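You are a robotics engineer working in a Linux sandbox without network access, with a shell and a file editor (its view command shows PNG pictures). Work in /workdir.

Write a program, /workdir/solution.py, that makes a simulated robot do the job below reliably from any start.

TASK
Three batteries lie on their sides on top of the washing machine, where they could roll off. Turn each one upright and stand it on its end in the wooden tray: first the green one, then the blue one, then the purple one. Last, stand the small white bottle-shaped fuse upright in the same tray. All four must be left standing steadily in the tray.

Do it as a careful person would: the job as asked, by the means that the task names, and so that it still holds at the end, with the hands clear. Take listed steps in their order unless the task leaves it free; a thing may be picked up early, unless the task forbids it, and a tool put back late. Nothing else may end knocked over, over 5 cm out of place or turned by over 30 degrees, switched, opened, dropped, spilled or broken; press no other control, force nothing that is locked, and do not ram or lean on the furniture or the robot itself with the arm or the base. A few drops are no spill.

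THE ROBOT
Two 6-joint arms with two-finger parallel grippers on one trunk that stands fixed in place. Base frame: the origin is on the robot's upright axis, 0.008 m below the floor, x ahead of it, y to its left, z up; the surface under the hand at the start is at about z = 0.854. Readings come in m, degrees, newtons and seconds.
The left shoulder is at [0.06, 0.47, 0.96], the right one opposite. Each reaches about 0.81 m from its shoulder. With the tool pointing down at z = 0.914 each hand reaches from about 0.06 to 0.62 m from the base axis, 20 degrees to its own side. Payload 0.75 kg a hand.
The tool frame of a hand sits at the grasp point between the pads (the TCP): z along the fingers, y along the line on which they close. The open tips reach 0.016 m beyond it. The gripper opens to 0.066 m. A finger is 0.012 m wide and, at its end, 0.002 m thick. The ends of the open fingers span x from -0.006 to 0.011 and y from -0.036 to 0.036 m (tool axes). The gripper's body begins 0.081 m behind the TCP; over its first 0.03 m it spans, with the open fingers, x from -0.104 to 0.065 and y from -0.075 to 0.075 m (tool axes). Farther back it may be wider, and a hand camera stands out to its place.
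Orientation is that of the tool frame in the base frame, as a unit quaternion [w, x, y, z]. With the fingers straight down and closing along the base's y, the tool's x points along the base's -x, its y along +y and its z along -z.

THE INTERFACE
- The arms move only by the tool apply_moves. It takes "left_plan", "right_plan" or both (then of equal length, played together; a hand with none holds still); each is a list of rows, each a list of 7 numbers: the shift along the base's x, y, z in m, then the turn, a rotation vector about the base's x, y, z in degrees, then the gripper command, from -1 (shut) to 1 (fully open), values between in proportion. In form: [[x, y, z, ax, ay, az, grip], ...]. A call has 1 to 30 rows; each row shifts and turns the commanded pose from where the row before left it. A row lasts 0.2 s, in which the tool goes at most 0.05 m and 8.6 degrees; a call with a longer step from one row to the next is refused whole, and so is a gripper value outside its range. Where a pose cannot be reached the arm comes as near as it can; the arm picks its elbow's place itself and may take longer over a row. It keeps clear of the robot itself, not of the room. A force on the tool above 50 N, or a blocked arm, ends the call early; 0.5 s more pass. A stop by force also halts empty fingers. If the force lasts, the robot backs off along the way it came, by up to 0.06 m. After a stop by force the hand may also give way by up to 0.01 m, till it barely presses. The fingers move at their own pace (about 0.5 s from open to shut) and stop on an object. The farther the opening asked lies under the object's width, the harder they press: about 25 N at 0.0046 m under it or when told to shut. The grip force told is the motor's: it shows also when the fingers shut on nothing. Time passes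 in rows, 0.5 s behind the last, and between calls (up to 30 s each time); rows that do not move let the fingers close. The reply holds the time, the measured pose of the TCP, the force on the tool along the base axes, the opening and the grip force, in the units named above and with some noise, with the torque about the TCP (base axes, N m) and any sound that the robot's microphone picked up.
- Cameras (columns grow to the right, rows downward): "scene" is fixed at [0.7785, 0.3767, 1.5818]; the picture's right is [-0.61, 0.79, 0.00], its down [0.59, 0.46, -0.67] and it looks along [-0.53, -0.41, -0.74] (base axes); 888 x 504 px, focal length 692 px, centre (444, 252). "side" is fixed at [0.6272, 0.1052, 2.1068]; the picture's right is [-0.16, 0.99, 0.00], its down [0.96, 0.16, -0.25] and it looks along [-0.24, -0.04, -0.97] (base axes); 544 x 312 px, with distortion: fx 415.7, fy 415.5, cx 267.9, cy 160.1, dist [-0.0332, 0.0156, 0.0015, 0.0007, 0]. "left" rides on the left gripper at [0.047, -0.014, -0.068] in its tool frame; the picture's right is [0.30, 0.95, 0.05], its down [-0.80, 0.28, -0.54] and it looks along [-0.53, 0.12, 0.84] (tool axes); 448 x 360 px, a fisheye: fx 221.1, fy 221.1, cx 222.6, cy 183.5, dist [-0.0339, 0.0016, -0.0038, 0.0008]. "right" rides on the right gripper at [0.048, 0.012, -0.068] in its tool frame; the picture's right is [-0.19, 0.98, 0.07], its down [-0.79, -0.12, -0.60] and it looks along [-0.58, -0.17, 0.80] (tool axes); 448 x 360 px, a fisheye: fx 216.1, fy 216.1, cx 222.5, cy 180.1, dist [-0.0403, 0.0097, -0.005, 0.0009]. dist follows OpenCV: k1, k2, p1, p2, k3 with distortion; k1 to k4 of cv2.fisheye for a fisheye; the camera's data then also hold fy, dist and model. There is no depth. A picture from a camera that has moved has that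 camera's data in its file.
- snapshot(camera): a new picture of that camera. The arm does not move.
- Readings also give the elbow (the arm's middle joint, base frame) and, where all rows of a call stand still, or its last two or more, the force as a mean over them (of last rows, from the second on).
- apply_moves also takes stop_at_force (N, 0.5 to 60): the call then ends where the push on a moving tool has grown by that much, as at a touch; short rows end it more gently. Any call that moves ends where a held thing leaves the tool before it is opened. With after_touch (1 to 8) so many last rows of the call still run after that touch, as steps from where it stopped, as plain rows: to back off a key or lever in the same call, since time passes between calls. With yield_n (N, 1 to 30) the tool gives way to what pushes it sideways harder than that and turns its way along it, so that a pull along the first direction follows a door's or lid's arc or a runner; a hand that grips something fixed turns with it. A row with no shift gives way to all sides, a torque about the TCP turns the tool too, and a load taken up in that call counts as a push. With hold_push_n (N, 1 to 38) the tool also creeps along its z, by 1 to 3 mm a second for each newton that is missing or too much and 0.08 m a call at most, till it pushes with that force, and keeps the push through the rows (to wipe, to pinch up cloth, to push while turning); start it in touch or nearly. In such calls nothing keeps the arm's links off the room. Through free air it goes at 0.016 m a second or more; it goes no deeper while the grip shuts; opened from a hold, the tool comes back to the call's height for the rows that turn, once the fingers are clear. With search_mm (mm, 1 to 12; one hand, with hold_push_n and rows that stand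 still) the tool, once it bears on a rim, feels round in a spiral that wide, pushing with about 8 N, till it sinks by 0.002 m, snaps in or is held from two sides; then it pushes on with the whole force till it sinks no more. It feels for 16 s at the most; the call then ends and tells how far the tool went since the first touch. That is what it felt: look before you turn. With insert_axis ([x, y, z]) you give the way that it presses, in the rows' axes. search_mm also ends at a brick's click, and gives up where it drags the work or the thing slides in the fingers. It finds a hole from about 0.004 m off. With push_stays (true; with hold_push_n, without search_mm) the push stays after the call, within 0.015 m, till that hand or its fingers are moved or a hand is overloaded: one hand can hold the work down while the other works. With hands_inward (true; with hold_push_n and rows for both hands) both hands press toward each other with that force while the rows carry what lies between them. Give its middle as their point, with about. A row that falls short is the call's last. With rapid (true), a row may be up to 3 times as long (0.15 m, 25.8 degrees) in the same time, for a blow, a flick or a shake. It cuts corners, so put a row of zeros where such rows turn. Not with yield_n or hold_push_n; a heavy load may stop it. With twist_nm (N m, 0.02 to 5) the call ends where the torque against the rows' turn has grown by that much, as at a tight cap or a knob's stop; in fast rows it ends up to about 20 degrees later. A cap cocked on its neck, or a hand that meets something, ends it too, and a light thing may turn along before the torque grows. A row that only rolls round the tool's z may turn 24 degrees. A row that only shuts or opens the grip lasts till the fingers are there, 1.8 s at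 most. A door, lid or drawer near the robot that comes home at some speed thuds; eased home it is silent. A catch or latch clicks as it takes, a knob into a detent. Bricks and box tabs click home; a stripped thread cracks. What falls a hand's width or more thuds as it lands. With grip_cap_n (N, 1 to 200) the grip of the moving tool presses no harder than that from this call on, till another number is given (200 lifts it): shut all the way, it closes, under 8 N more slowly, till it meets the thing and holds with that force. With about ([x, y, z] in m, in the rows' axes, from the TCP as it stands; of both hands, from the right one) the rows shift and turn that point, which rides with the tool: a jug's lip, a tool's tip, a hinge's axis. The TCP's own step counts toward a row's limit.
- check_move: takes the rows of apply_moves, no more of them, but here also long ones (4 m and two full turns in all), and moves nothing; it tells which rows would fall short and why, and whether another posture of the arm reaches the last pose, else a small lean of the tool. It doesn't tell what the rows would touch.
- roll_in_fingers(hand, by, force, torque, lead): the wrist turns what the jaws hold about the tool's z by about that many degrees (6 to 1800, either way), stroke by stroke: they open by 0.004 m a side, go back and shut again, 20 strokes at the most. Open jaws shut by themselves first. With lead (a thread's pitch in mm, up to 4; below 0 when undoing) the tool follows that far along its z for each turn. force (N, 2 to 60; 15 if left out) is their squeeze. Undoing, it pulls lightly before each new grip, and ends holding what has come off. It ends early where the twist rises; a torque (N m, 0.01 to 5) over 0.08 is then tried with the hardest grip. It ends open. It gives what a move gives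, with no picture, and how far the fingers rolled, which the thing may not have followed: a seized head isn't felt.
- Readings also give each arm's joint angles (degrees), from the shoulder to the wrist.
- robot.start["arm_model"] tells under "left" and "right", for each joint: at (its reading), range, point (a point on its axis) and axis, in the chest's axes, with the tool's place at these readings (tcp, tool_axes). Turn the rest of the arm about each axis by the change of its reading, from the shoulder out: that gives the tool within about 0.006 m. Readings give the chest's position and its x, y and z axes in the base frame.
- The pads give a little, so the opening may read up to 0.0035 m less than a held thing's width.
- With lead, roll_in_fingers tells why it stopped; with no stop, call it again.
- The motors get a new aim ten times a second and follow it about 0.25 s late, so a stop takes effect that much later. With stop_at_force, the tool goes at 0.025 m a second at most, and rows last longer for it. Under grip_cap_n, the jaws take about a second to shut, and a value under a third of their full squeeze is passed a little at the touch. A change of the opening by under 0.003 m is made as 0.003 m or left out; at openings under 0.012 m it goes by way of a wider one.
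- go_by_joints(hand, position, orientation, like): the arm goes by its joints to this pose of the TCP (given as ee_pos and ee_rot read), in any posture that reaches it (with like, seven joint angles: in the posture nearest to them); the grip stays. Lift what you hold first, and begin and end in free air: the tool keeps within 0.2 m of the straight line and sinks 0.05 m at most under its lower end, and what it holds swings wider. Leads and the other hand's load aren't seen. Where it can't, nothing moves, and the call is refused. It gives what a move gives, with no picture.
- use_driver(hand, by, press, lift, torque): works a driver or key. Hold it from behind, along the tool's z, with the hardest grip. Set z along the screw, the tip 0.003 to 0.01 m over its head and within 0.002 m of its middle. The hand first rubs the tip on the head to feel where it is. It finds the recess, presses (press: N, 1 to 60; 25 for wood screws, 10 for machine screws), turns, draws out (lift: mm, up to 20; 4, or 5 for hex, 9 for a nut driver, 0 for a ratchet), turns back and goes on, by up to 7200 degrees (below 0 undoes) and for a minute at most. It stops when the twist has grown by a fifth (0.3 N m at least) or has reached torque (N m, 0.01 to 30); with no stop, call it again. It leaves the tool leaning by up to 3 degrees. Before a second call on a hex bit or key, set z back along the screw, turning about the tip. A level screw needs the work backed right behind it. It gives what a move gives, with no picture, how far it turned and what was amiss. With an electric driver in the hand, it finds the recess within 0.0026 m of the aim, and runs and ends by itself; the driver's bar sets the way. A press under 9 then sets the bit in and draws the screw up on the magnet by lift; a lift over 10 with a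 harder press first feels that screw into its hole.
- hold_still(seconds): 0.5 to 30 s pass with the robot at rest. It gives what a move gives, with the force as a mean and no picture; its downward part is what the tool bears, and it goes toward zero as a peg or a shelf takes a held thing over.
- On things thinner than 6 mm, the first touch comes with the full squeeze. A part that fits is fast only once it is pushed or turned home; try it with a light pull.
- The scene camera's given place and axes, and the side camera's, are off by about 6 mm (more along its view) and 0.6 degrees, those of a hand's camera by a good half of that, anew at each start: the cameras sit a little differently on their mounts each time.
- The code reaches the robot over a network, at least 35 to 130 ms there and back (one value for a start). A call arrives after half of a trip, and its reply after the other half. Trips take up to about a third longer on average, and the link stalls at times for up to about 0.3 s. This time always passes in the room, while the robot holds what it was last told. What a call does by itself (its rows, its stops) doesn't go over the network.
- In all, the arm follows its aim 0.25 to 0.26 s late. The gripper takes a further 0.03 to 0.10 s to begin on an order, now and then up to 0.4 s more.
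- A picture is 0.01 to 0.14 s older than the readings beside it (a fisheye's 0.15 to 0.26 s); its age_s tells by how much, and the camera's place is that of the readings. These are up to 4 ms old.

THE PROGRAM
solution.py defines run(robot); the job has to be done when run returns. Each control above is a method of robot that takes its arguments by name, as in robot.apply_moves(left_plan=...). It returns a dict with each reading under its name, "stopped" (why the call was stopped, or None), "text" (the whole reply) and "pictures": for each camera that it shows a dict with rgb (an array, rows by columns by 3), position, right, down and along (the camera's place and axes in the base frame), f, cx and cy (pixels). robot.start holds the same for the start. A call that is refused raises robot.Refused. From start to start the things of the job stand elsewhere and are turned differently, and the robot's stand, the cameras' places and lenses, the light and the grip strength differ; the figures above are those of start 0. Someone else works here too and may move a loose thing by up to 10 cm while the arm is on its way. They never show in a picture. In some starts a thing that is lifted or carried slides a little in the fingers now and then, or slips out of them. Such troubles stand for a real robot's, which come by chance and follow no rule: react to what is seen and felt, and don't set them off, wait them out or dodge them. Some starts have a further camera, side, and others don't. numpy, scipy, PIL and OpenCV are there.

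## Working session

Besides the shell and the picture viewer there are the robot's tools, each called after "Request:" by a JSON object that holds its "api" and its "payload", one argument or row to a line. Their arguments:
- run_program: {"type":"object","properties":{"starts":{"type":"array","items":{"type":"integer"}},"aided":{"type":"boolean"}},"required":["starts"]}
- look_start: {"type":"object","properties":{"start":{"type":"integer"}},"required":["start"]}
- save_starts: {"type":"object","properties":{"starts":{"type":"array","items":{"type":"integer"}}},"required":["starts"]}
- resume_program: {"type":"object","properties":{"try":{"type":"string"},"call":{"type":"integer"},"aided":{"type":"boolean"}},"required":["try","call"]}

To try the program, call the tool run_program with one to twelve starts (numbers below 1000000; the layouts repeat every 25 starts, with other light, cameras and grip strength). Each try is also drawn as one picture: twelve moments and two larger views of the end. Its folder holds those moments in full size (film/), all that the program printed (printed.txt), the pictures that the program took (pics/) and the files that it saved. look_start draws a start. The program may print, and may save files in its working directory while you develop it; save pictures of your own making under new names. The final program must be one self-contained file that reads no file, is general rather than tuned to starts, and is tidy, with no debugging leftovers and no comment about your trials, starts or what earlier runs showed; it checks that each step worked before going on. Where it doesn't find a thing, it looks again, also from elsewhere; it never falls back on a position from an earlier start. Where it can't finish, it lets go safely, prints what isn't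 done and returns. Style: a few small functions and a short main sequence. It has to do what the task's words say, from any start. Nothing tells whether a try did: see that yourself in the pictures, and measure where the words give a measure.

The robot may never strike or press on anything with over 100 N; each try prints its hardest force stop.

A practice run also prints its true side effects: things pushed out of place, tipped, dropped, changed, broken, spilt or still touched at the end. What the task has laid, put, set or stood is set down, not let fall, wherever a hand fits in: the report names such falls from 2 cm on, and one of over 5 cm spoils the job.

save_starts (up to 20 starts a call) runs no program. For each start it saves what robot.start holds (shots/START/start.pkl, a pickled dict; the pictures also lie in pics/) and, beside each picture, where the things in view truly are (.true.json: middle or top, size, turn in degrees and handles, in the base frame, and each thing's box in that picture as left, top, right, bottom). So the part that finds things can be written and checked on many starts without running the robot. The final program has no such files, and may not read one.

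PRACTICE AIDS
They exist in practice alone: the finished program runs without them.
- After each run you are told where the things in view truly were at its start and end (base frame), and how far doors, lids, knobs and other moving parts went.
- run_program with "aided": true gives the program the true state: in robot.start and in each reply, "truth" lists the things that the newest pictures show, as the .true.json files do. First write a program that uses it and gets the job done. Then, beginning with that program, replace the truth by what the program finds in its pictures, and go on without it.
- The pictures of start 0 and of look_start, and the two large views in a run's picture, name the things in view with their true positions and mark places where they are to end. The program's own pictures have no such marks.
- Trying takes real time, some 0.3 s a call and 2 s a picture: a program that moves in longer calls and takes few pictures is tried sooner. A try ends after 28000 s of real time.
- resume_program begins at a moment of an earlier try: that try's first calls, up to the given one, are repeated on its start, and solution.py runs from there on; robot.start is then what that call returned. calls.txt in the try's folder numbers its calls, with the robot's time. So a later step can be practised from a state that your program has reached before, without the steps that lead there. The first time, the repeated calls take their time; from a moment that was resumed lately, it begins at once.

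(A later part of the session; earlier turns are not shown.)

```bash
cd /workdir && cat src/5_arm.py src/6_job.py src/9_debug.py; cat dev/build.py dev/ed.py
```

```text
class Arm:
    """Brings one hand to true poses, in spite of its joints' errors and friction."""

    def __init__(self, robot, world, hand):
        self.robot, self.world, self.hand = robot, world, hand
        self.lead, self.shortfall, self.opening = np.zeros(6), np.zeros(6), FULL_GAP

    @property
    def tool(self):
        return self.world.tool(self.hand)

    def body(self, tool):
        """Balls that cover the gripper and its load at this pose."""
        world, load = self.world, self.world.load(self.hand)
        parts = [moved(inv(self.tool) @ world.place(load), world.body(load))] if load else []
        return moved(tool, np.concatenate([gripper(round(world.gap(self.hand))), *parts]))

    def play(self, steps):
        """Take these steps and come to rest."""
        steps = np.r_[steps, np.zeros((2, 6))] / [1000, 1000, 1000, 1, 1, 1]
        rows = np.insert(steps, 6, 2 * self.opening / FULL_GAP - 1, axis=1).tolist()
        for first in range(0, len(rows), 30):
            try:
                reply = self.robot.apply_moves(**{f"{self.hand}_plan": rows[first:first + 30]})
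            except self.robot.Refused as refusal:
                raise Setback(f"a move was refused: {refusal}") from refusal
            self.world.take_reading(self.hand, reply)
            if reply["stopped"]:
                self.shortfall *= 0
                raise Setback(f"the {self.hand} arm was stopped: {reply['stopped']}")

    def open_to(self, gap):
        self.opening = min(gap, FULL_GAP)
        self.play(np.zeros((1, 6)))

    def steps(self, joints):
        """The tool's steps between these joint angles. It is aimed higher the farther it reaches."""
        poses = [forward(self.hand, q) for q in joints]
        poses = [raised(tool, SAG * norm(tool[:2, 3] - shoulder(self.hand)[:2])) for tool in poses]
        return np.array([np.r_[difference(*pair)] for pair in zip(poses, poses[1:])])

    def follow(self, path, stride):
        """Move through these poses, and return by how much the last one is missed.

        Each joint's command leads by what its friction holds back.
        """
        errors = self.world.joint_errors(self.hand)
        joints = [inverse(self.hand, tool) - errors for tool in (self.tool, *path)]
        commands = [joints[0] + self.lead]
        for before, after in zip(joints, joints[1:]):
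            self.lead = np.clip(self.lead + 10 * (after - before), -FRICTION_BAND, FRICTION_BAND)
            commands += [before + self.lead, after + self.lead]
        rows = np.max(norm(self.steps(commands).reshape(-1, 2, 3), axis=2) / [stride, 7], axis=1)
        clock = np.cumsum([0, *(rows + 1e-6)])
        ticks = np.linspace(0, clock[-1], int(clock[-1]) + 2)
        self.play(self.steps(interp1d(clock, commands, axis=0)(ticks)))
        DEBUG('follow', locals())
        miss = np.r_[difference(self.tool, path[-1])]
        self.shortfall += miss
        return norm(miss)

    def ease_off(self):
        """Take back most of what the command has run ahead of a hand that was held up."""
        shortfall, self.shortfall = self.shortfall, np.zeros(6)
        if norm(shortfall) > 6:
            self.play([-shortfall / 5] * 4)

    def settle(self, target, tries=3):
        for _ in range(tries):
            miss = self.follow([target], 8)
            if miss < 1.2:
                break
        if miss > 8:
            raise Setback(f"the {self.hand} hand doesn't get where it should")

    def touch_down(self, target):
        """Lower the load until it bears on something. Return how far above the target that is."""
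        lag = 0
        for step in range(5):
            aim = raised(self.tool if step else target, -2.5)
            self.follow([aim], 2.5)
            lag += self.tool[2, 3] - aim[2, 3]
            height = self.tool[2, 3] - target[2, 3]
            if lag > np.clip(2 + 2 * height, 2, 14):
                break
        self.ease_off()
        return height

    def rise_to(self, level):
        self.ease_off()
        for _ in range(2):
            lift = self.world.top + level - lowest(self.body(self.tool))
            if lift > 8:
                self.follow([raised(self.tool, part) for part in np.linspace(0, lift, 5)[1:]], 10)
                self.shortfall *= 0

    def travel(self, target):
        """Go by the joints, with hand and load just high enough to pass over everything."""
        self.rise_to(25)
        obstacles = self.world.obstacles(self.hand, self.world.load(self.hand))
        ends = (self.tool, target)
        path = [forward(self.hand, q) for q in np.linspace(*(inverse(self.hand, end) for end in ends), 30)]
        bodies = [self.body(tool) for tool in path]
        levels = np.array([lowest(body) for body in bodies])
        ramp = np.linspace(levels[0], levels[-1], len(path)).clip(self.world.top + 25)
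        needed = ndimage.maximum_filter1d([safe_level(body, obstacles, 18) for body in bodies], 5)
        DEBUG('travel', locals())
        if self.follow([*map(raised, path, np.maximum(ramp, needed) - levels), target], 25) > 25:
            raise Setback(f"the {self.hand} hand was held up on its way")
        self.shortfall *= 0

    def park(self):
        side = SIDE[self.hand]
        target = hand_pose((280, -300 * side, 1020), 50 * side, 36)
        if norm(difference(self.tool, target)) > 40:
            self.rise_to(70)
            self.travel(target)
        if self.opening < FULL_GAP:
            self.open_to(FULL_GAP)


class Job:
    """The steps of the work. Each raises Setback where it finds that it hasn't worked."""

    def __init__(self, robot):
        self.robot, self.world = robot, World(robot.start)
        self.arms = {hand: Arm(robot, self.world, hand) for hand in SIDE}
        self.fixed_cameras = [camera for camera in robot.start["pictures"] if camera not in SIDE]
        self.calibrated, self.source, self.rechecked = False, None, set()

    def snapshot(self, camera):
        picture = self.robot.snapshot(camera=camera)["pictures"][camera]
        DEBUG('snapshot', locals())
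        return self.world.view(camera, picture)

    def look_around(self, hand):
        """Take a hand toward the middle of the top, and yield its views in several postures."""
        world = self.world
        middle = world.place("tray")[:2, 3] if "tray" in world.places else WORK_AREA.mean(axis=0)
        toward = unit(middle - shoulder(hand)[:2])
        for reach, turn, tilt in LOOKOUTS:
            point = (*(shoulder(hand)[:2] + reach * toward), world.top + 95)
            self.arms[hand].travel(hand_pose(point, angle(*toward) + turn, tilt))
            yield self.snapshot(hand)

    def calibrate(self):
        """Learn each arm's joint errors from how the things look in several postures."""
        for hand, arm in self.arms.items():
            for view in self.look_around(hand):
                for name in sorted(self.world.places.keys() - {"fuse"}, reverse=True):
                    self.world.track(view, name)
            arm.park()
        self.calibrated = True

    def survey(self):
        """With the empty hands out of the way, find everything; if need be, from closer by.

        Returns what can't be found.
        """
        world, free = self.world, [hand for hand in SIDE if not self.world.load(hand)]
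        for hand in free:
            self.arms[hand].park()
        views = [self.snapshot(camera) for camera in (*self.fixed_cameras, *SIDE)]
        missing = world.find_all(views, [name for name in ("tray", *ORDER) if name not in world.holder])
        DEBUG('survey', locals())
        if "tray" not in missing and not world.holder:
            world.map_surroundings(views)
        for hand in SIDE:
            if missing and not world.holder:
                for view in self.look_around(hand):
                    if not (missing := world.find_all([view], missing)):
                        break
                self.arms[hand].park()
        return missing

    def check_others(self, name, view):
        """Before a hand goes down, see that nothing else has been moved since the last survey."""
        views = [view, *map(self.snapshot, self.fixed_cameras)]
        for other in self.world.places.keys() - self.rechecked - {name}:
            if self.world.seems_moved(views, other):
                self.rechecked.add(other)
                raise Setback(f"{other}: seems to have been moved")

    def aim(self, name, move, view):
        """The tool pose that grips a thing, going by a view from just above it."""
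        if not self.world.confirm(view, name):
            raise Setback(f"{name}: isn't where it was seen before")
        shift, turn = difference(move.source, self.world.place(name))
        turn *= [0, 0, not is_upright(move.source)]
        if norm([shift, turn]) > 12:
            raise Setback(f"{name}: doesn't lie as it seemed to")
        return nudged(move.source, shift, turn) @ move.hold

    def pick(self, name, move):
        world, arm = self.world, self.arms[move.hand]
        width = width_held(world.shape(name), move.hold)
        body = moved(move.source, world.body(name))
        clear = np.max(body[:, 2] + body[:, 3]) + 10 - apply(move.source @ move.hold, GRIP_POINT)[2]
        arm.travel(raised(move.source @ move.hold, clear + 35))
        view = self.snapshot(move.hand)
        self.check_others(name, view)
        grasp = self.aim(name, move, view)
        arm.open_to(move.opening)
        arm.settle(raised(grasp, clear))
        arm.settle(self.aim(name, move, self.snapshot(move.hand)), tries=2)
        arm.open_to(0)
        DEBUG('gripped', locals())
        if not width - 5 < world.gap(move.hand) < width + 2:
            raise Setback(f"{name}: the fingers missed it")
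        self.source = world.place(name)
        place = inv(arm.tool) @ self.source
        off_centre = moved(place, world.body(name))[:, 1].mean()
        world.put(name, arm.tool @ nudged(place, (0, -off_centre, 0)), move.hand)

    def check_load(self, hand):
        """Measure how the thing sits in the fingers now. Return the view."""
        world, name, view = self.world, self.world.load(hand), self.snapshot(hand)
        if world.gap(hand) < EMPTY_GAP:
            raise Setback(f"{name}: has slipped out")
        for _ in range(3):
            before = world.place(name)
            world.put(name, before, hand)
            world.track(view, name)
            if norm(difference(before, world.place(name))) < 3:
                break
        DEBUG('load', locals())
        return view

    def set_down(self, name, target):
        """Take the held thing to a resting pose, in the tray or beside it, and leave it there."""
        world, hand = self.world, self.world.holder[name]
        arm, by_tray = self.arms[hand], inv(world.place("tray")) @ target

        def over_target(height):
            return raised(world.place("tray") @ by_tray @ inv(world.place(name)) @ arm.tool, height)

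        def look():
            view = self.check_load(hand)
            if world.confirm(view, "tray") is False and world.in_tray(target[:2, 3]):
                raise Setback("tray: isn't where it was seen before")
            return view

        arm.travel(over_target(38))
        self.check_others(name, look())
        arm.settle(over_target(14))
        look()
        early = arm.touch_down(over_target(0))
        DEBUG('down', locals())
        if early > 9:
            if name in CELLS and is_upright(target):
                world.swap_ends(name)
            raise Setback(f"{name}: touches down too early")
        self.release(hand)
        self.rechecked.clear()

    def release(self, hand):
        world, name = self.world, self.world.load(hand)
        if name:
            place = world.place(name)
            world.put(name, world.resting(name, place[:2, 3], angle(*place[:2, 2]), is_upright(place)))
        self.arms[hand].open_to(world.gap(hand) + FINGER_ROOM)

    def recover(self):
        """After a setback, open a hand that has lost or missed its thing, and lift a loaded one."""
        for hand, arm in self.arms.items():
            if self.world.load(hand) and self.world.gap(hand) > EMPTY_GAP:
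                arm.rise_to(35)
            elif arm.opening == 0:
                self.release(hand)

    def advance(self):
        """Look, and do the next step. Tells if the job is done."""
        world = self.world
        self.recover()
        missing = self.survey()
        if not self.calibrated and "tray" not in missing:
            self.calibrate()
            missing = self.survey()
        waiting = [name for name in (*world.holder, *ORDER) if not world.is_done(name)]
        if set(missing) & {"tray", *(waiting[:1] or ORDER)}:
            raise Setback(f"{', '.join(missing)}: not to be seen")
        for name in waiting[:1]:
            if name not in world.holder:
                move = Planner(world, name).plan()
                DEBUG('move', locals())
                self.pick(name, move)
            self.check_load(world.holder[name])
            self.set_down(name, Planner(world, name).new_target(is_upright(self.source)))
        return not waiting

    def give_up(self):
        """Put back what is held, and take the hands away."""
        for hand, arm in self.arms.items():
            with suppress(Setback):
                if self.world.load(hand):
                    self.set_down(self.world.load(hand), self.source)
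            with suppress(Setback):
                self.release(hand)
                arm.park()


def run(robot):
    job, setbacks = Job(robot), []
    for _ in range(MOST_STEPS):
        try:
            if job.advance():
                return
        except Setback as setback:
            print("Setback -", setback)
            setbacks.append(str(setback))
            if setbacks.count(str(setback)) > 3:
                break
    job.give_up()
    print("Not done:", ", ".join(name for name in ORDER if not job.world.is_done(name)) or "the last check")


# ---- development only
import pickle as _pk, copy as _cp, sys as _sys, traceback as _tb
np.set_printoptions(suppress=True, linewidth=200, formatter={'float': lambda x: '%.1f' % x})
_FAULTS = True
_LOG, _TXT, _FITS, _STATE = [], [], [], {}


def _say(*a):
    _TXT.append(' '.join(map(str, a)))


def _world(w):
    d = dict(w.__dict__); d['reading'] = {k: v for k, v in w.reading.items() if k not in ('pictures', 'arm_model')}
    d['belief'] = dict(w.belief.__dict__)
    return _cp.deepcopy(d)


def _caller():
    return '/'.join(f.name for f in _tb.extract_stack() if f.name in ('survey', 'calibrate', 'pick', 'set_down', 'check_load', 'recover', 'travel', 'settle', 'rise_to', 'park', 'give_up', 'touch_down', 'check_others'))


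def DEBUG(k, l):
    w = _STATE.get('w')
    if k == 'snapshot':
        w = _STATE['w'] = l['self'].world
        _LOG.append(dict(kind='snap', camera=l['camera'], picture=l['picture'], world=_world(w), where=_caller(), truth=_STATE.get('truth')))
        _say('#%d' % sum(e['kind'] == 'snap' for e in _LOG[:-1]), 't=%.0f' % w.reading['time'], l['camera'], _caller())
    elif k == 'fit':
        sh, go = l['shown'].sum(), l['good'].sum()
        if sh >= 14: _TXT[-1] += ' %s %d/%d' % (l['name'][:3], go, sh)
    elif k == 'ends':
        _TXT[-1] += '(%+.1f%+.1f)' % (l['ridge'], l['edges'])
    elif k == 'follow':
        a = l['self']; e = difference(l['path'][-1], a.tool)
        _say('   ', _caller(), a.hand[0], 'rows', len(l['ticks']) - 1, 'err', e[0], e[1])
    elif k == 'travel':
        _say('    travel level max %.0f' % (np.maximum(l['ramp'], l['needed']).max() - l['self'].world.top))
    elif k == 'survey':
        _say('SURVEY top %.1f' % w.top, *['%s %s %.0f%s s%.1f' % (n, w.place(n)[:2, 3], angle(*w.place(n)[:2, 0 if n == 'tray' else 2]), 'U' * int(is_upright(w.place(n))), w.head_signs.get(n, 0)) for n in w.places], 'missing', l['missing'], 'clutter', len(w.clutter), 'spots', len(w.bare_spots))
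        _say('   offsets', w.belief['left', 'offset'], w.belief['right', 'offset'], 'sizes', np.array([w.belief[n, 'size'][0] for n in SHAPES]))
    elif k == 'plan':
        _STATE['cost'] = l['total'].min()
    elif k == 'target':
        _STATE['target'] = l['target']
    elif k == 'move':
        m = l['move']; t = m.source @ m.hold
        s = '%s %s cost %.0f tilt %.0f -> %s%s' % (l['name'], m.hand, _STATE['cost'], np.degrees(np.arcsin(-t[2, 0])), _STATE['target'][:2, 3].round(), 'T' * w.in_tray(_STATE['target'][:2, 3]) + ' open %.0f' % m.opening)
        _say('MOVE', s)
    elif k == 'gripped':
        _say('    gap %.1f' % w.gap(l['move'].hand))
    elif k == 'load':
        h = l['hand']; p = inv(w.tool(h)) @ w.place(l['name'])
        _say('    in hand', p[:3, 3], 'pivot %.1f' % angle(p[2, 2], p[0, 2]), 'skew %.1f' % np.degrees(p[1, 2]), 'gap %.1f' % w.gap(h), 'at', w.place(l['name'])[:3, 3], 'tilt %.1f' % np.degrees(np.arccos(w.place(l['name'])[2, 2])))
    elif k == 'down':
        _say('    early %.1f' % l['early'])
        if 'truth' in l['self'].robot.start: l['self'].snapshot(l['hand'])


class _Spy:
    def __init__(self, robot):
        self.robot, self.start, self.Refused = robot, robot.start, robot.Refused
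        rng = np.random.default_rng(int(np.asarray(robot.start['pictures']['scene']['rgb']).sum()))
        self.faults = {CELLS[rng.integers(3)]: rng.uniform(.2, 1), 'fuse': rng.uniform(.1, 1)} if _FAULTS and 'truth' in robot.start else {}

    def apply_moves(self, **k):
        w = _STATE.get('w'); (key, rows), = k.items()
        if w and _caller() == 'set_down/travel' and w.load(key[:-5]) in self.faults:
            n = max(1, int((len(rows) - 3) * self.faults.pop(w.load(key[:-5]))))
            rows = rows[:n] + [x[:6] + [2 * (w.gap(key[:-5]) + 5) / 66 - 1] for x in rows[n:n + 2]]
            self.robot.apply_moves(**{key: rows})
            r = dict(self.robot.apply_moves(**{key: [[0, 0, .004, 0, 0, 0, -1]] * 3}), stopped='TEST DROP %d' % n)
        else:
            r = self.robot.apply_moves(**k)
        _LOG.append(dict(kind='move', args=k, reply={a: b for a, b in r.items() if a != 'pictures'}))
        extra = [x for x in r['text'].split('\n') if not x.startswith(('time', 'left', 'right', 'chest'))]
        if extra: _say('    !!', extra)
        return r

    def snapshot(self, **k):
        r = self.robot.snapshot(**k); _STATE['truth'] = r.get('truth')
        return r


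_run, _print = run, print


def print(*a):
    _say('>>', *a); _print(*a)


def run(robot):
    try:
        _run(_Spy(robot))
    finally:
        for e in _LOG:
            if e['kind'] == 'snap': e['picture'] = dict(e['picture'], rgb=cv2.imencode('.png', np.asarray(e['picture']['rgb'], np.uint8))[1])
        _pk.dump(_LOG, open('log.pkl', 'wb'))
        open('trace.txt', 'w').write('\n'.join(_TXT) + '\n')
import sys,glob,re
final=len(sys.argv)>1
s=''.join(open(f).read() for f in sorted(glob.glob('/workdir/src/[0-%d]*.py'%(8 if final else 9))))
if final: s=re.sub(r'\n *DEBUG\(.*','',s)
open(sys.argv[1] if final else '/workdir/solution.py','w').write(s); print(len(s.split('\n')),'lines')
compile(s,'solution','exec')
def sub(p,a,b):
    p='/workdir/src/'+p; s=open(p).read(); assert s.count(a)==1,(p,s.count(a),a); open(p,'w').write(s.replace(a,b))
def block(p,a,z,b):
    p='/workdir/src/'+p; s=open(p).read(); i=s.index(a); j=s.index(z,i+1) if z else len(s); open(p,'w').write(s[:i]+b+s[j:])
```

```bash
cd /workdir && ls runs | tail -20; grep -v "^    " runs/013_start26/trace.txt | tail -32 | cut -c1-260; echo; grep -v "^    [a-z_/]* [lr] rows" runs/013_start34/trace.txt | sed -n '/TEST DROP/,$p' | grep -v "^#.*\(scene\|side\)" | tail -150 | cut -c1-230
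```

```text
011_start23
011_start24
012_start100
012_start101
012_start102
012_start103
012_start104
012_start105
012_start106
012_start107
012_start108
012_start124
013_start25
013_start26
013_start27
013_start29
013_start30
013_start31
013_start34
013_start37
SURVEY top 854.6 tray [545.2 39.3] 161U s0.0 green [609.2 45.3] 29U s10.9 blue [557.2 70.4] 23U s9.7 purple [495.5 87.3] 30U s1.9 fuse [493.8 -95.7] 136U s0.0 missing [] clutter 62 spots 64
   offsets [-0.5 -0.4 0.6 1.6 -0.2 2.7] [-0.5 -0.4 0.8 2.1 -1.0 -0.9] sizes [-1.2 -1.2 -1.2 -0.5 0.1]
MOVE fuse right cost 10 tilt 38 -> [535.0 11.0]T open 35
#83 t=311 right pick fin 32/34 fin 21/23
#84 t=311 scene pick/check_others
#85 t=311 side pick/check_others fus 46/48
#86 t=319 right pick fus 43/48
#87 t=324 right check_load fus 19/21
>> Setback - the right arm was stopped: TEST DROP 4
#88 t=339 scene survey
#89 t=339 side survey
#90 t=339 left survey fin 25/25 fin 32/34
#91 t=339 right survey fin 33/34 fin 21/24 tra 133/137 tra 159/160 tra 138/160 tra 124/141 gre 38/48 gre 15/48 gre 34/48 gre 37/48 blu 35/48 blu 0/48 blu 32/48 blu 37/48 pur 38/48 pur 0/48 pur 22/34 pur 36/48 fus 40/42 fus 46/48 fus 31/48 fus 35/48
SURVEY top 854.6 tray [545.2 39.5] 161U s0.0 green [609.1 45.3] 26U s10.9 blue [556.9 71.0] 20U s9.7 purple [495.3 87.7] 17U s1.9 fuse [488.3 -58.5] -156 s0.0 missing [] clutter 64 spots 64
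   offsets [-0.5 -0.4 0.6 1.6 -0.3 2.7] [-0.5 -0.4 0.8 2.1 -1.0 -1.0] sizes [-1.2 -1.2 -1.2 -0.6 0.1]
MOVE fuse right cost 11 tilt -30 -> [535.0 11.0]T open 35
#92 t=348 right pick fin 33/33 fin 32/32
#93 t=348 scene pick/check_others
#94 t=348 side pick/check_others fus 47/48
#95 t=355 right pick fus 45/47
#96 t=359 right check_load fus 24/24
#97 t=368 right set_down/check_load fus 12/25
#98 t=368 scene set_down/check_others
#99 t=368 side set_down/check_others
#100 t=374 right set_down/check_load fus 4/15
#101 t=380 right set_down
#102 t=393 scene survey
#103 t=393 side survey
#104 t=393 left survey fin 25/25 fin 32/34
#105 t=393 right survey fin 33/34 fin 18/21 tra 134/137 tra 156/160 tra 135/160 tra 140/155 gre 38/48 gre 6/48 gre 33/48 gre 35/48 blu 35/48 blu 0/48 blu 30/48 blu 34/48 pur 38/48 pur 0/48 pur 22/33 pur 37/48 fus 11/44 fus 33/48 fus 12/48 fus 8/25
SURVEY top 854.7 tray [545.3 39.7] 161U s0.0 green [609.2 45.8] 27U s10.9 blue [557.1 71.1] 22U s9.7 purple [495.6 87.8] 22U s1.9 fuse [525.4 -0.2] 27U s0.0 missing [] clutter 61 spots 65
   offsets [-0.5 -0.4 0.6 1.6 -0.3 2.7] [-0.5 -0.3 0.8 2.1 -1.0 -1.0] sizes [-1.2 -1.1 -1.2 -0.6 0.0]

>> Setback - the left arm was stopped: TEST DROP 25
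    travel level max 171
#74 t=265 left survey fin 25/25 fin 33/34
#75 t=265 right survey fin 29/31 fin 32/32 tra 152/160 tra 157/160 tra 148/160 tra 86/100 gre 38/48 gre 0/48 gre 39/48 gre 24/36 blu 21/38 blu 0/48 blu 31/41 blu 28/48 fus 36/48 fus 41/48 fus 34/46 fus 15/18
SURVEY top 840.3 tray [510.1 125.4] 15U s0.0 green [573.7 110.8] -68U s5.9 blue [560.2 170.2] -78U s4.2 purple [485.6 183.5] 0U s9.5 fuse [350.1 -23.3] 74U s0.0 missing ['purple'] clutter 0 spots 71
   offsets [0.6 -0.2 0.2 -1.8 1.5 2.1] [2.4 0.1 -0.3 -4.9 -0.2 -2.1] sizes [-0.5 -2.1 -0.2 -0.1 0.4]
    travel level max 181
#76 t=272 left survey fin 32/32 fin 31/33 pur 13/18(-1.5-1.6)
    travel level max 171
MOVE purple left cost 8 tilt -42 -> [502.0 154.0]T open 27
    travel level max 175
#77 t=282 left pick fin 20/20 fin 33/34
#80 t=287 left pick pur 13/16(+0.5+0.3)
    gap 13.3
#81 t=292 left check_load
    in hand [11.1 -0.0 18.8] pivot -132.3 skew 0.1 gap 13.3 at [249.6 240.3 847.2] tilt 90.0
    travel level max 43
#82 t=299 left set_down/check_load pur 26/26
    in hand [10.1 -0.1 19.6] pivot -133.6 skew 0.3 gap 13.3 at [501.8 151.7 902.7] tilt 2.0 tra 103/127
#85 t=303 left set_down/check_load pur 26/26
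    in hand [9.7 -0.0 20.8] pivot -134.7 skew 0.1 gap 13.3 at [501.9 153.7 875.7] tilt 0.8 tra 117/138
    early 0.3
#86 t=305 left set_down
    travel level max 171
#89 t=315 left survey fin 25/25 fin 33/34
#90 t=315 right survey fin 29/31 fin 32/32 tra 152/160 tra 158/160 tra 148/160 tra 78/100 gre 38/48 gre 0/48 gre 20/48 gre 23/35 blu 20/34 blu 0/48 blu 29/40 blu 24/48 pur 27/48 pur 0/48 pur 31/41 pur 21/38 fus 35/48 fus 41/48 fus
SURVEY top 840.1 tray [510.1 125.6] 15U s0.0 green [573.4 110.4] -66U s5.9 blue [560.0 170.5] -71U s4.2 purple [502.3 153.5] -60U s2.2 fuse [350.0 -23.2] 69U s0.0 missing [] clutter 0 spots 71
   offsets [0.6 -0.2 0.2 -1.9 1.5 2.2] [2.4 0.2 -0.4 -5.0 -0.1 -2.1] sizes [-0.5 -2.3 -0.2 -0.0 0.3]
MOVE fuse left cost 9 tilt 30 -> [518.0 97.0]T open 34
    travel level max 175
#91 t=321 left pick fin 32/32 fin 32/33
#94 t=326 left pick fus 42/48
    gap 20.6
#95 t=330 left check_load fus 18/26
    in hand [1.4 -0.0 14.2] pivot -149.8 skew -0.0 gap 20.6 at [349.3 -24.1 855.4] tilt 0.5
    travel level max 43
>> Setback - the left arm was stopped: TEST DROP 1
    travel level max 171
#98 t=344 left survey fin 25/25 fin 33/34
#99 t=344 right survey fin 30/32 fin 32/32 tra 152/160 tra 158/160 tra 148/160 tra 78/100 gre 37/48 gre 0/48 gre 16/48 gre 23/35 blu 21/36 blu 0/48 blu 27/39 blu 26/48 pur 23/48 pur 0/48 pur 30/41 pur 22/37 fus 37/48 fus 12/48 fus
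SURVEY top 840.2 tray [510.1 125.9] 15U s0.0 green [573.3 110.6] -65U s5.9 blue [560.0 171.0] -68U s4.2 purple [502.8 153.7] -60U s2.2 fuse [323.7 17.6] 124 s0.0 missing [] clutter 0 spots 71
   offsets [0.6 -0.2 0.2 -1.9 1.5 2.1] [2.4 0.2 -0.4 -5.0 -0.1 -2.1] sizes [-0.5 -1.7 -0.1 -0.0 0.4]
MOVE fuse left cost 14 tilt 15 -> [502.0 306.0] open 35
    travel level max 177
#100 t=357 left pick fin 25/25 fin 31/32
#103 t=363 left pick fus 42/45
    gap 20.6
#104 t=368 left check_load fus 22/22
    in hand [-14.0 -0.0 15.1] pivot 107.4 skew -0.2 gap 20.6 at [323.6 17.4 850.4] tilt 88.0
    travel level max 43
#105 t=383 left set_down/check_load fus 27/27
    in hand [-13.7 -0.1 14.5] pivot 106.6 skew -0.1 gap 20.6 at [501.2 302.5 894.0] tilt 92.3 tra 25/41
#108 t=388 left set_down/check_load fus 24/26
    in hand [-13.5 -0.1 14.5] pivot 107.3 skew -0.1 gap 20.6 at [504.4 306.8 872.6] tilt 89.4 tra 37/43
    early 19.9
#109 t=394 left set_down
>> Setback - fuse: touches down too early
#112 t=397 left survey
#113 t=397 right survey fin 30/32 fin 31/32 tra 82/88 tra 158/160 tra 30/42 tra 77/99 gre 36/48 gre 0/48 gre 23/35 blu 21/33 blu 0/48 blu 26/48 pur 0/48 pur 21/30 pur 21/36
SURVEY top 840.2 tray [510.2 126.0] 15U s0.0 green [573.3 110.6] -67U s5.9 blue [559.8 170.2] -72U s4.2 purple [501.7 152.0] -67U s2.2 fuse [503.6 306.0] 90 s0.0 missing [] clutter 0 spots 70
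   offsets [0.6 -0.2 0.2 -1.9 1.5 2.1] [2.4 0.2 -0.4 -5.0 -0.1 -2.1] sizes [-0.5 -1.5 -0.1 -0.0 0.4]
#114 t=397 left check_load fus 27/27
    in hand [-13.5 -0.0 14.3] pivot 106.6 skew -0.1 gap 20.6 at [503.7 306.0 882.8] tilt 90.9
    travel level max 38
#115 t=407 left set_down/check_load fus 26/28
    in hand [-13.4 -0.0 14.2] pivot 106.6 skew -0.0 gap 20.6 at [502.2 305.2 891.3] tilt 90.1 tra 26/41
>> Setback - the left hand doesn't get where it should
#120 t=416 left survey
#121 t=416 right survey fin 29/31 fin 32/32 tra 80/88 tra 158/160 tra 40/44 tra 77/99 gre 36/48 gre 0/48 gre 25/35 blu 18/31 blu 0/48 blu 27/48 pur 0/48 pur 22/30 pur 22/37
SURVEY top 840.2 tray [510.1 125.9] 15U s0.0 green [573.2 110.6] -70U s5.9 blue [559.8 170.0] -76U s4.2 purple [501.3 151.4] -73U s2.2 fuse [502.2 306.6] 90 s0.0 missing [] clutter 0 spots 70
   offsets [0.6 -0.2 0.2 -1.9 1.5 2.1] [2.4 0.2 -0.4 -5.0 -0.1 -2.1] sizes [-0.5 -1.4 -0.1 -0.0 0.3]
#122 t=416 left check_load fus 25/27
    in hand [-13.4 0.0 14.3] pivot 106.6 skew -0.1 gap 20.6 at [502.3 306.4 879.1] tilt 89.9
    travel level max 38
#123 t=426 left set_down/check_load fus 27/28
    in hand [-13.4 0.0 14.2] pivot 106.5 skew -0.1 gap 20.6 at [501.7 306.2 888.7] tilt 90.0 tra 29/42
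>> Setback - the left hand doesn't get where it should
#128 t=435 left survey
#129 t=435 right survey fin 30/32 fin 31/32 tra 77/88 tra 159/160 tra 37/43 tra 78/99 gre 36/48 gre 0/48 gre 24/35 blu 20/33 blu 0/48 blu 26/48 pur 0/48 pur 22/30 pur 22/36
SURVEY top 840.2 tray [510.1 125.9] 15U s0.0 green [573.2 110.4] -73U s5.9 blue [559.8 169.7] -81U s4.2 purple [501.4 152.3] -81U s2.2 fuse [503.1 305.8] 89 s0.0 missing [] clutter 0 spots 70
   offsets [0.6 -0.2 0.2 -1.9 1.5 2.1] [2.4 0.1 -0.4 -5.0 -0.1 -2.1] sizes [-0.5 -1.4 -0.1 -0.0 0.3]
#130 t=435 left check_load fus 24/27
    in hand [-13.4 0.0 14.2] pivot 106.8 skew -0.1 gap 20.6 at [503.1 305.7 879.7] tilt 89.8
    travel level max 38
#131 t=447 left set_down/check_load fus 26/28
    in hand [-13.4 -0.0 14.2] pivot 106.5 skew -0.0 gap 20.6 at [502.6 305.9 890.2] tilt 90.4 tra 28/42
#134 t=452 left set_down/check_load fus 22/24
    in hand [-13.5 -0.0 14.4] pivot 107.6 skew -0.2 gap 20.6 at [505.6 306.0 871.0] tilt 89.1 tra 39/44
    early 19.1
#135 t=457 left set_down
>> Setback - fuse: touches down too early
#138 t=460 left survey
#139 t=460 right survey fin 31/32 fin 31/32 tra 74/83 tra 159/160 tra 28/41 tra 78/99 gre 36/48 gre 0/48 gre 22/35 blu 18/31 blu 0/48 blu 26/48 pur 0/48 pur 19/30 pur 22/37
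SURVEY top 840.2 tray [510.0 125.8] 15U s0.0 green [573.1 110.2] -74U s5.9 blue [559.7 169.6] -83U s4.2 purple [501.6 152.3] -84U s2.2 fuse [505.9 305.4] 90 s0.0 missing [] clutter 0 spots 70
   offsets [0.6 -0.2 0.2 -1.9 1.5 2.1] [2.4 0.1 -0.3 -5.0 -0.1 -2.1] sizes [-0.5 -1.5 -0.1 -0.0 0.3]
#140 t=460 left check_load fus 27/28
    in hand [-13.3 -0.0 14.1] pivot 106.8 skew -0.0 gap 20.6 at [505.9 305.6 886.0] tilt 91.1
    travel level max 38
#141 t=471 left set_down/check_load fus 27/28
    in hand [-13.2 -0.1 14.0] pivot 106.8 skew 0.0 gap 20.6 at [502.6 305.0 890.8] tilt 90.1 tra 26/42
#144 t=474 left set_down/check_load fus 20/24
    in hand [-13.2 -0.1 14.1] pivot 108.0 skew -0.1 gap 20.6 at [501.7 306.0 865.8] tilt 88.8 tra 38/44
    early 0.2
#145 t=477 left set_down
    travel level max 171
#148 t=486 left survey fin 25/25 fin 33/34
#149 t=486 right survey fin 30/32 fin 32/32 tra 150/160 tra 158/160 tra 148/160 tra 78/99 gre 35/48 gre 0/48 gre 21/48 gre 22/35 blu 21/35 blu 0/48 blu 30/40 blu 26/48 pur 22/48 pur 0/48 pur 30/41 pur 22/38 fus 44/48 fus 40/48 fus
SURVEY top 840.2 tray [510.1 125.8] 15U s0.0 green [573.1 110.4] -75U s5.9 blue [559.9 170.9] -82U s4.2 purple [502.8 153.9] -83U s2.2 fuse [500.5 304.5] 88 s0.0 missing [] clutter 0 spots 70
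   offsets [0.6 -0.2 0.2 -1.9 1.5 2.1] [2.4 0.1 -0.3 -5.0 -0.1 -2.1] sizes [-0.5 -1.4 -0.0 -0.0 0.3]
MOVE fuse left cost 10 tilt -30 -> [460.0 81.0]T open 35
    travel level max 176
#150 t=494 left pick fin 32/32 fin 33/34
#153 t=500 left pick fus 41/43
    gap 20.6
#154 t=505 left check_load fus 24/26
    in hand [13.5 -0.2 17.2] pivot -122.2 skew 0.2 gap 20.6 at [499.8 305.0 850.4] tilt 88.0
    travel level max 68
#155 t=513 left set_down/check_load fus 25/26
    in hand [13.6 -0.2 17.4] pivot -122.3 skew 0.2 gap 20.6 at [460.7 83.3 898.9] tilt 2.0 tra 80/122
#158 t=517 left set_down/check_load fus 7/15
    in hand [13.6 -0.2 17.4] pivot -122.3 skew 0.2 gap 20.6 at [459.8 80.5 872.7] tilt 0.1 tra 86/128
    early 1.0
#159 t=524 left set_down
    travel level max 171
#162 t=533 left survey fin 25/25 fin 33/34
#163 t=533 right survey fin 30/32 fin 32/32 tra 150/160 tra 158/160 tra 140/158 tra 78/99 gre 37/48 gre 0/48 gre 19/48 gre 23/35 blu 21/38 blu 0/48 blu 28/40 blu 26/48 pur 21/48 pur 0/48 pur 31/41 pur 11/35 fus 34/48 fus 48/48 fus
SURVEY top 840.1 tray [510.0 125.8] 15U s0.0 green [573.2 110.9] -75U s5.9 blue [559.8 170.8] -82U s4.2 purple [502.6 153.8] -83U s2.2 fuse [462.8 77.8] -88U s0.0 missing [] clutter 0 spots 71
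   offsets [0.5 -0.2 0.3 -1.8 1.5 2.1] [2.4 0.1 -0.4 -5.0 -0.1 -2.1] sizes [-0.5 -1.2 -0.0 -0.0 0.3]
```

```bash
cd /workdir && cat dev/show.py; python3 dev/show.py 013_start34 3 0.7 96 97 106 107 108 109 && cp pics/a.png pics/b.png && python3 dev/show.py 013_start26 3 0.9 95 96 97 100 101 102 103 105 98; grep -A30 "^#95" runs/013_start26/trace.txt | cut -c1-200
```

```text
from lib import *
# show.py run cols scale idx...
S=snaps(sys.argv[1]); I=list(map(int,sys.argv[4:])); ims=[]
for i in I:
    e=S[i]; w=world_of(e); v=w.view(e['camera'],e['picture']); ims.append(overlay(w,v,e['picture']['rgb'],float(sys.argv[3])))
mont(ims,int(sys.argv[2]),'/workdir/pics/a.png',1,I)
#95 t=355 right pick fus 45/47
    pick/settle r rows 4 err [-2.8 -1.5 0.5] [-0.2 -0.1 -0.0]
    pick/settle r rows 1 err [-1.9 -1.4 -3.9] [-0.4 0.4 0.2]
    gap 20.7
#96 t=359 right check_load fus 24/24
    in hand [17.9 -0.0 16.1] pivot -121.2 skew 0.0 gap 20.7 at [489.0 -58.4 865.4] tilt 88.2
    set_down/travel/rise_to r rows 5 err [2.3 1.3 -3.5] [-0.0 -0.0 -0.0]
    travel level max 43
    set_down/travel r rows 23 err [-0.6 1.6 3.4] [-3.3 2.0 -0.4]
#97 t=368 right set_down/check_load fus 12/25
    in hand [17.9 -0.0 16.1] pivot -121.2 skew 0.0 gap 20.6 at [533.8 11.5 914.4] tilt 3.9 tra 107/126
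#98 t=368 scene set_down/check_others
#99 t=368 side set_down/check_others
    set_down/settle r rows 4 err [2.4 1.1 3.6] [0.6 -0.1 0.1]
    set_down/settle r rows 4 err [0.6 -0.6 -2.9] [-0.3 0.1 -0.0]
    set_down/settle r rows 1 err [0.1 -0.1 -2.8] [-0.2 0.1 -0.1]
#100 t=374 right set_down/check_load fus 4/15
    in hand [17.9 -0.0 16.1] pivot -121.2 skew 0.0 gap 20.6 at [535.3 11.1 884.4] tilt 0.2 tra 125/145
    set_down/touch_down r rows 16 err [-2.3 -0.9 5.8] [0.3 -0.4 -0.0]
    set_down/touch_down r rows 1 err [0.3 0.4 1.9] [0.3 -0.1 -0.1]
    early 2.6
#101 t=380 right set_down
    survey/park/rise_to r rows 8 err [-1.5 -1.3 -11.9] [-0.8 1.0 0.0]
    survey/park/rise_to r rows 1 err [0.4 0.1 -0.5] [0.0 -0.0 -0.1]
    travel level max 157
    survey/park/travel r rows 17 err [2.3 1.3 11.3] [0.9 -2.3 0.9]
#102 t=393 scene survey
#103 t=393 side survey
#104 t=393 left survey fin 25/25 fin 32/34
#105 t=393 right survey fin 33/34 fin 18/21 tra 134/137 tra 156/160 tra 135/160 tra 140/155 gre 38/48 gre 6/48 gre 33/48 gre 35/48 blu 35/48 blu 0/48 blu 30/48 blu 34/48 pur 38/48 pur 0/48 pur 22/33 p
SURVEY top 854.7 tray [545.3 39.7] 161U s0.0 green [609.2 45.8] 27U s10.9 blue [557.1 71.1] 22U s9.7 purple [495.6 87.8] 22U s1.9 fuse [525.4 -0.2] 27U s0.0 missing [] clutter 61 spots 65
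```

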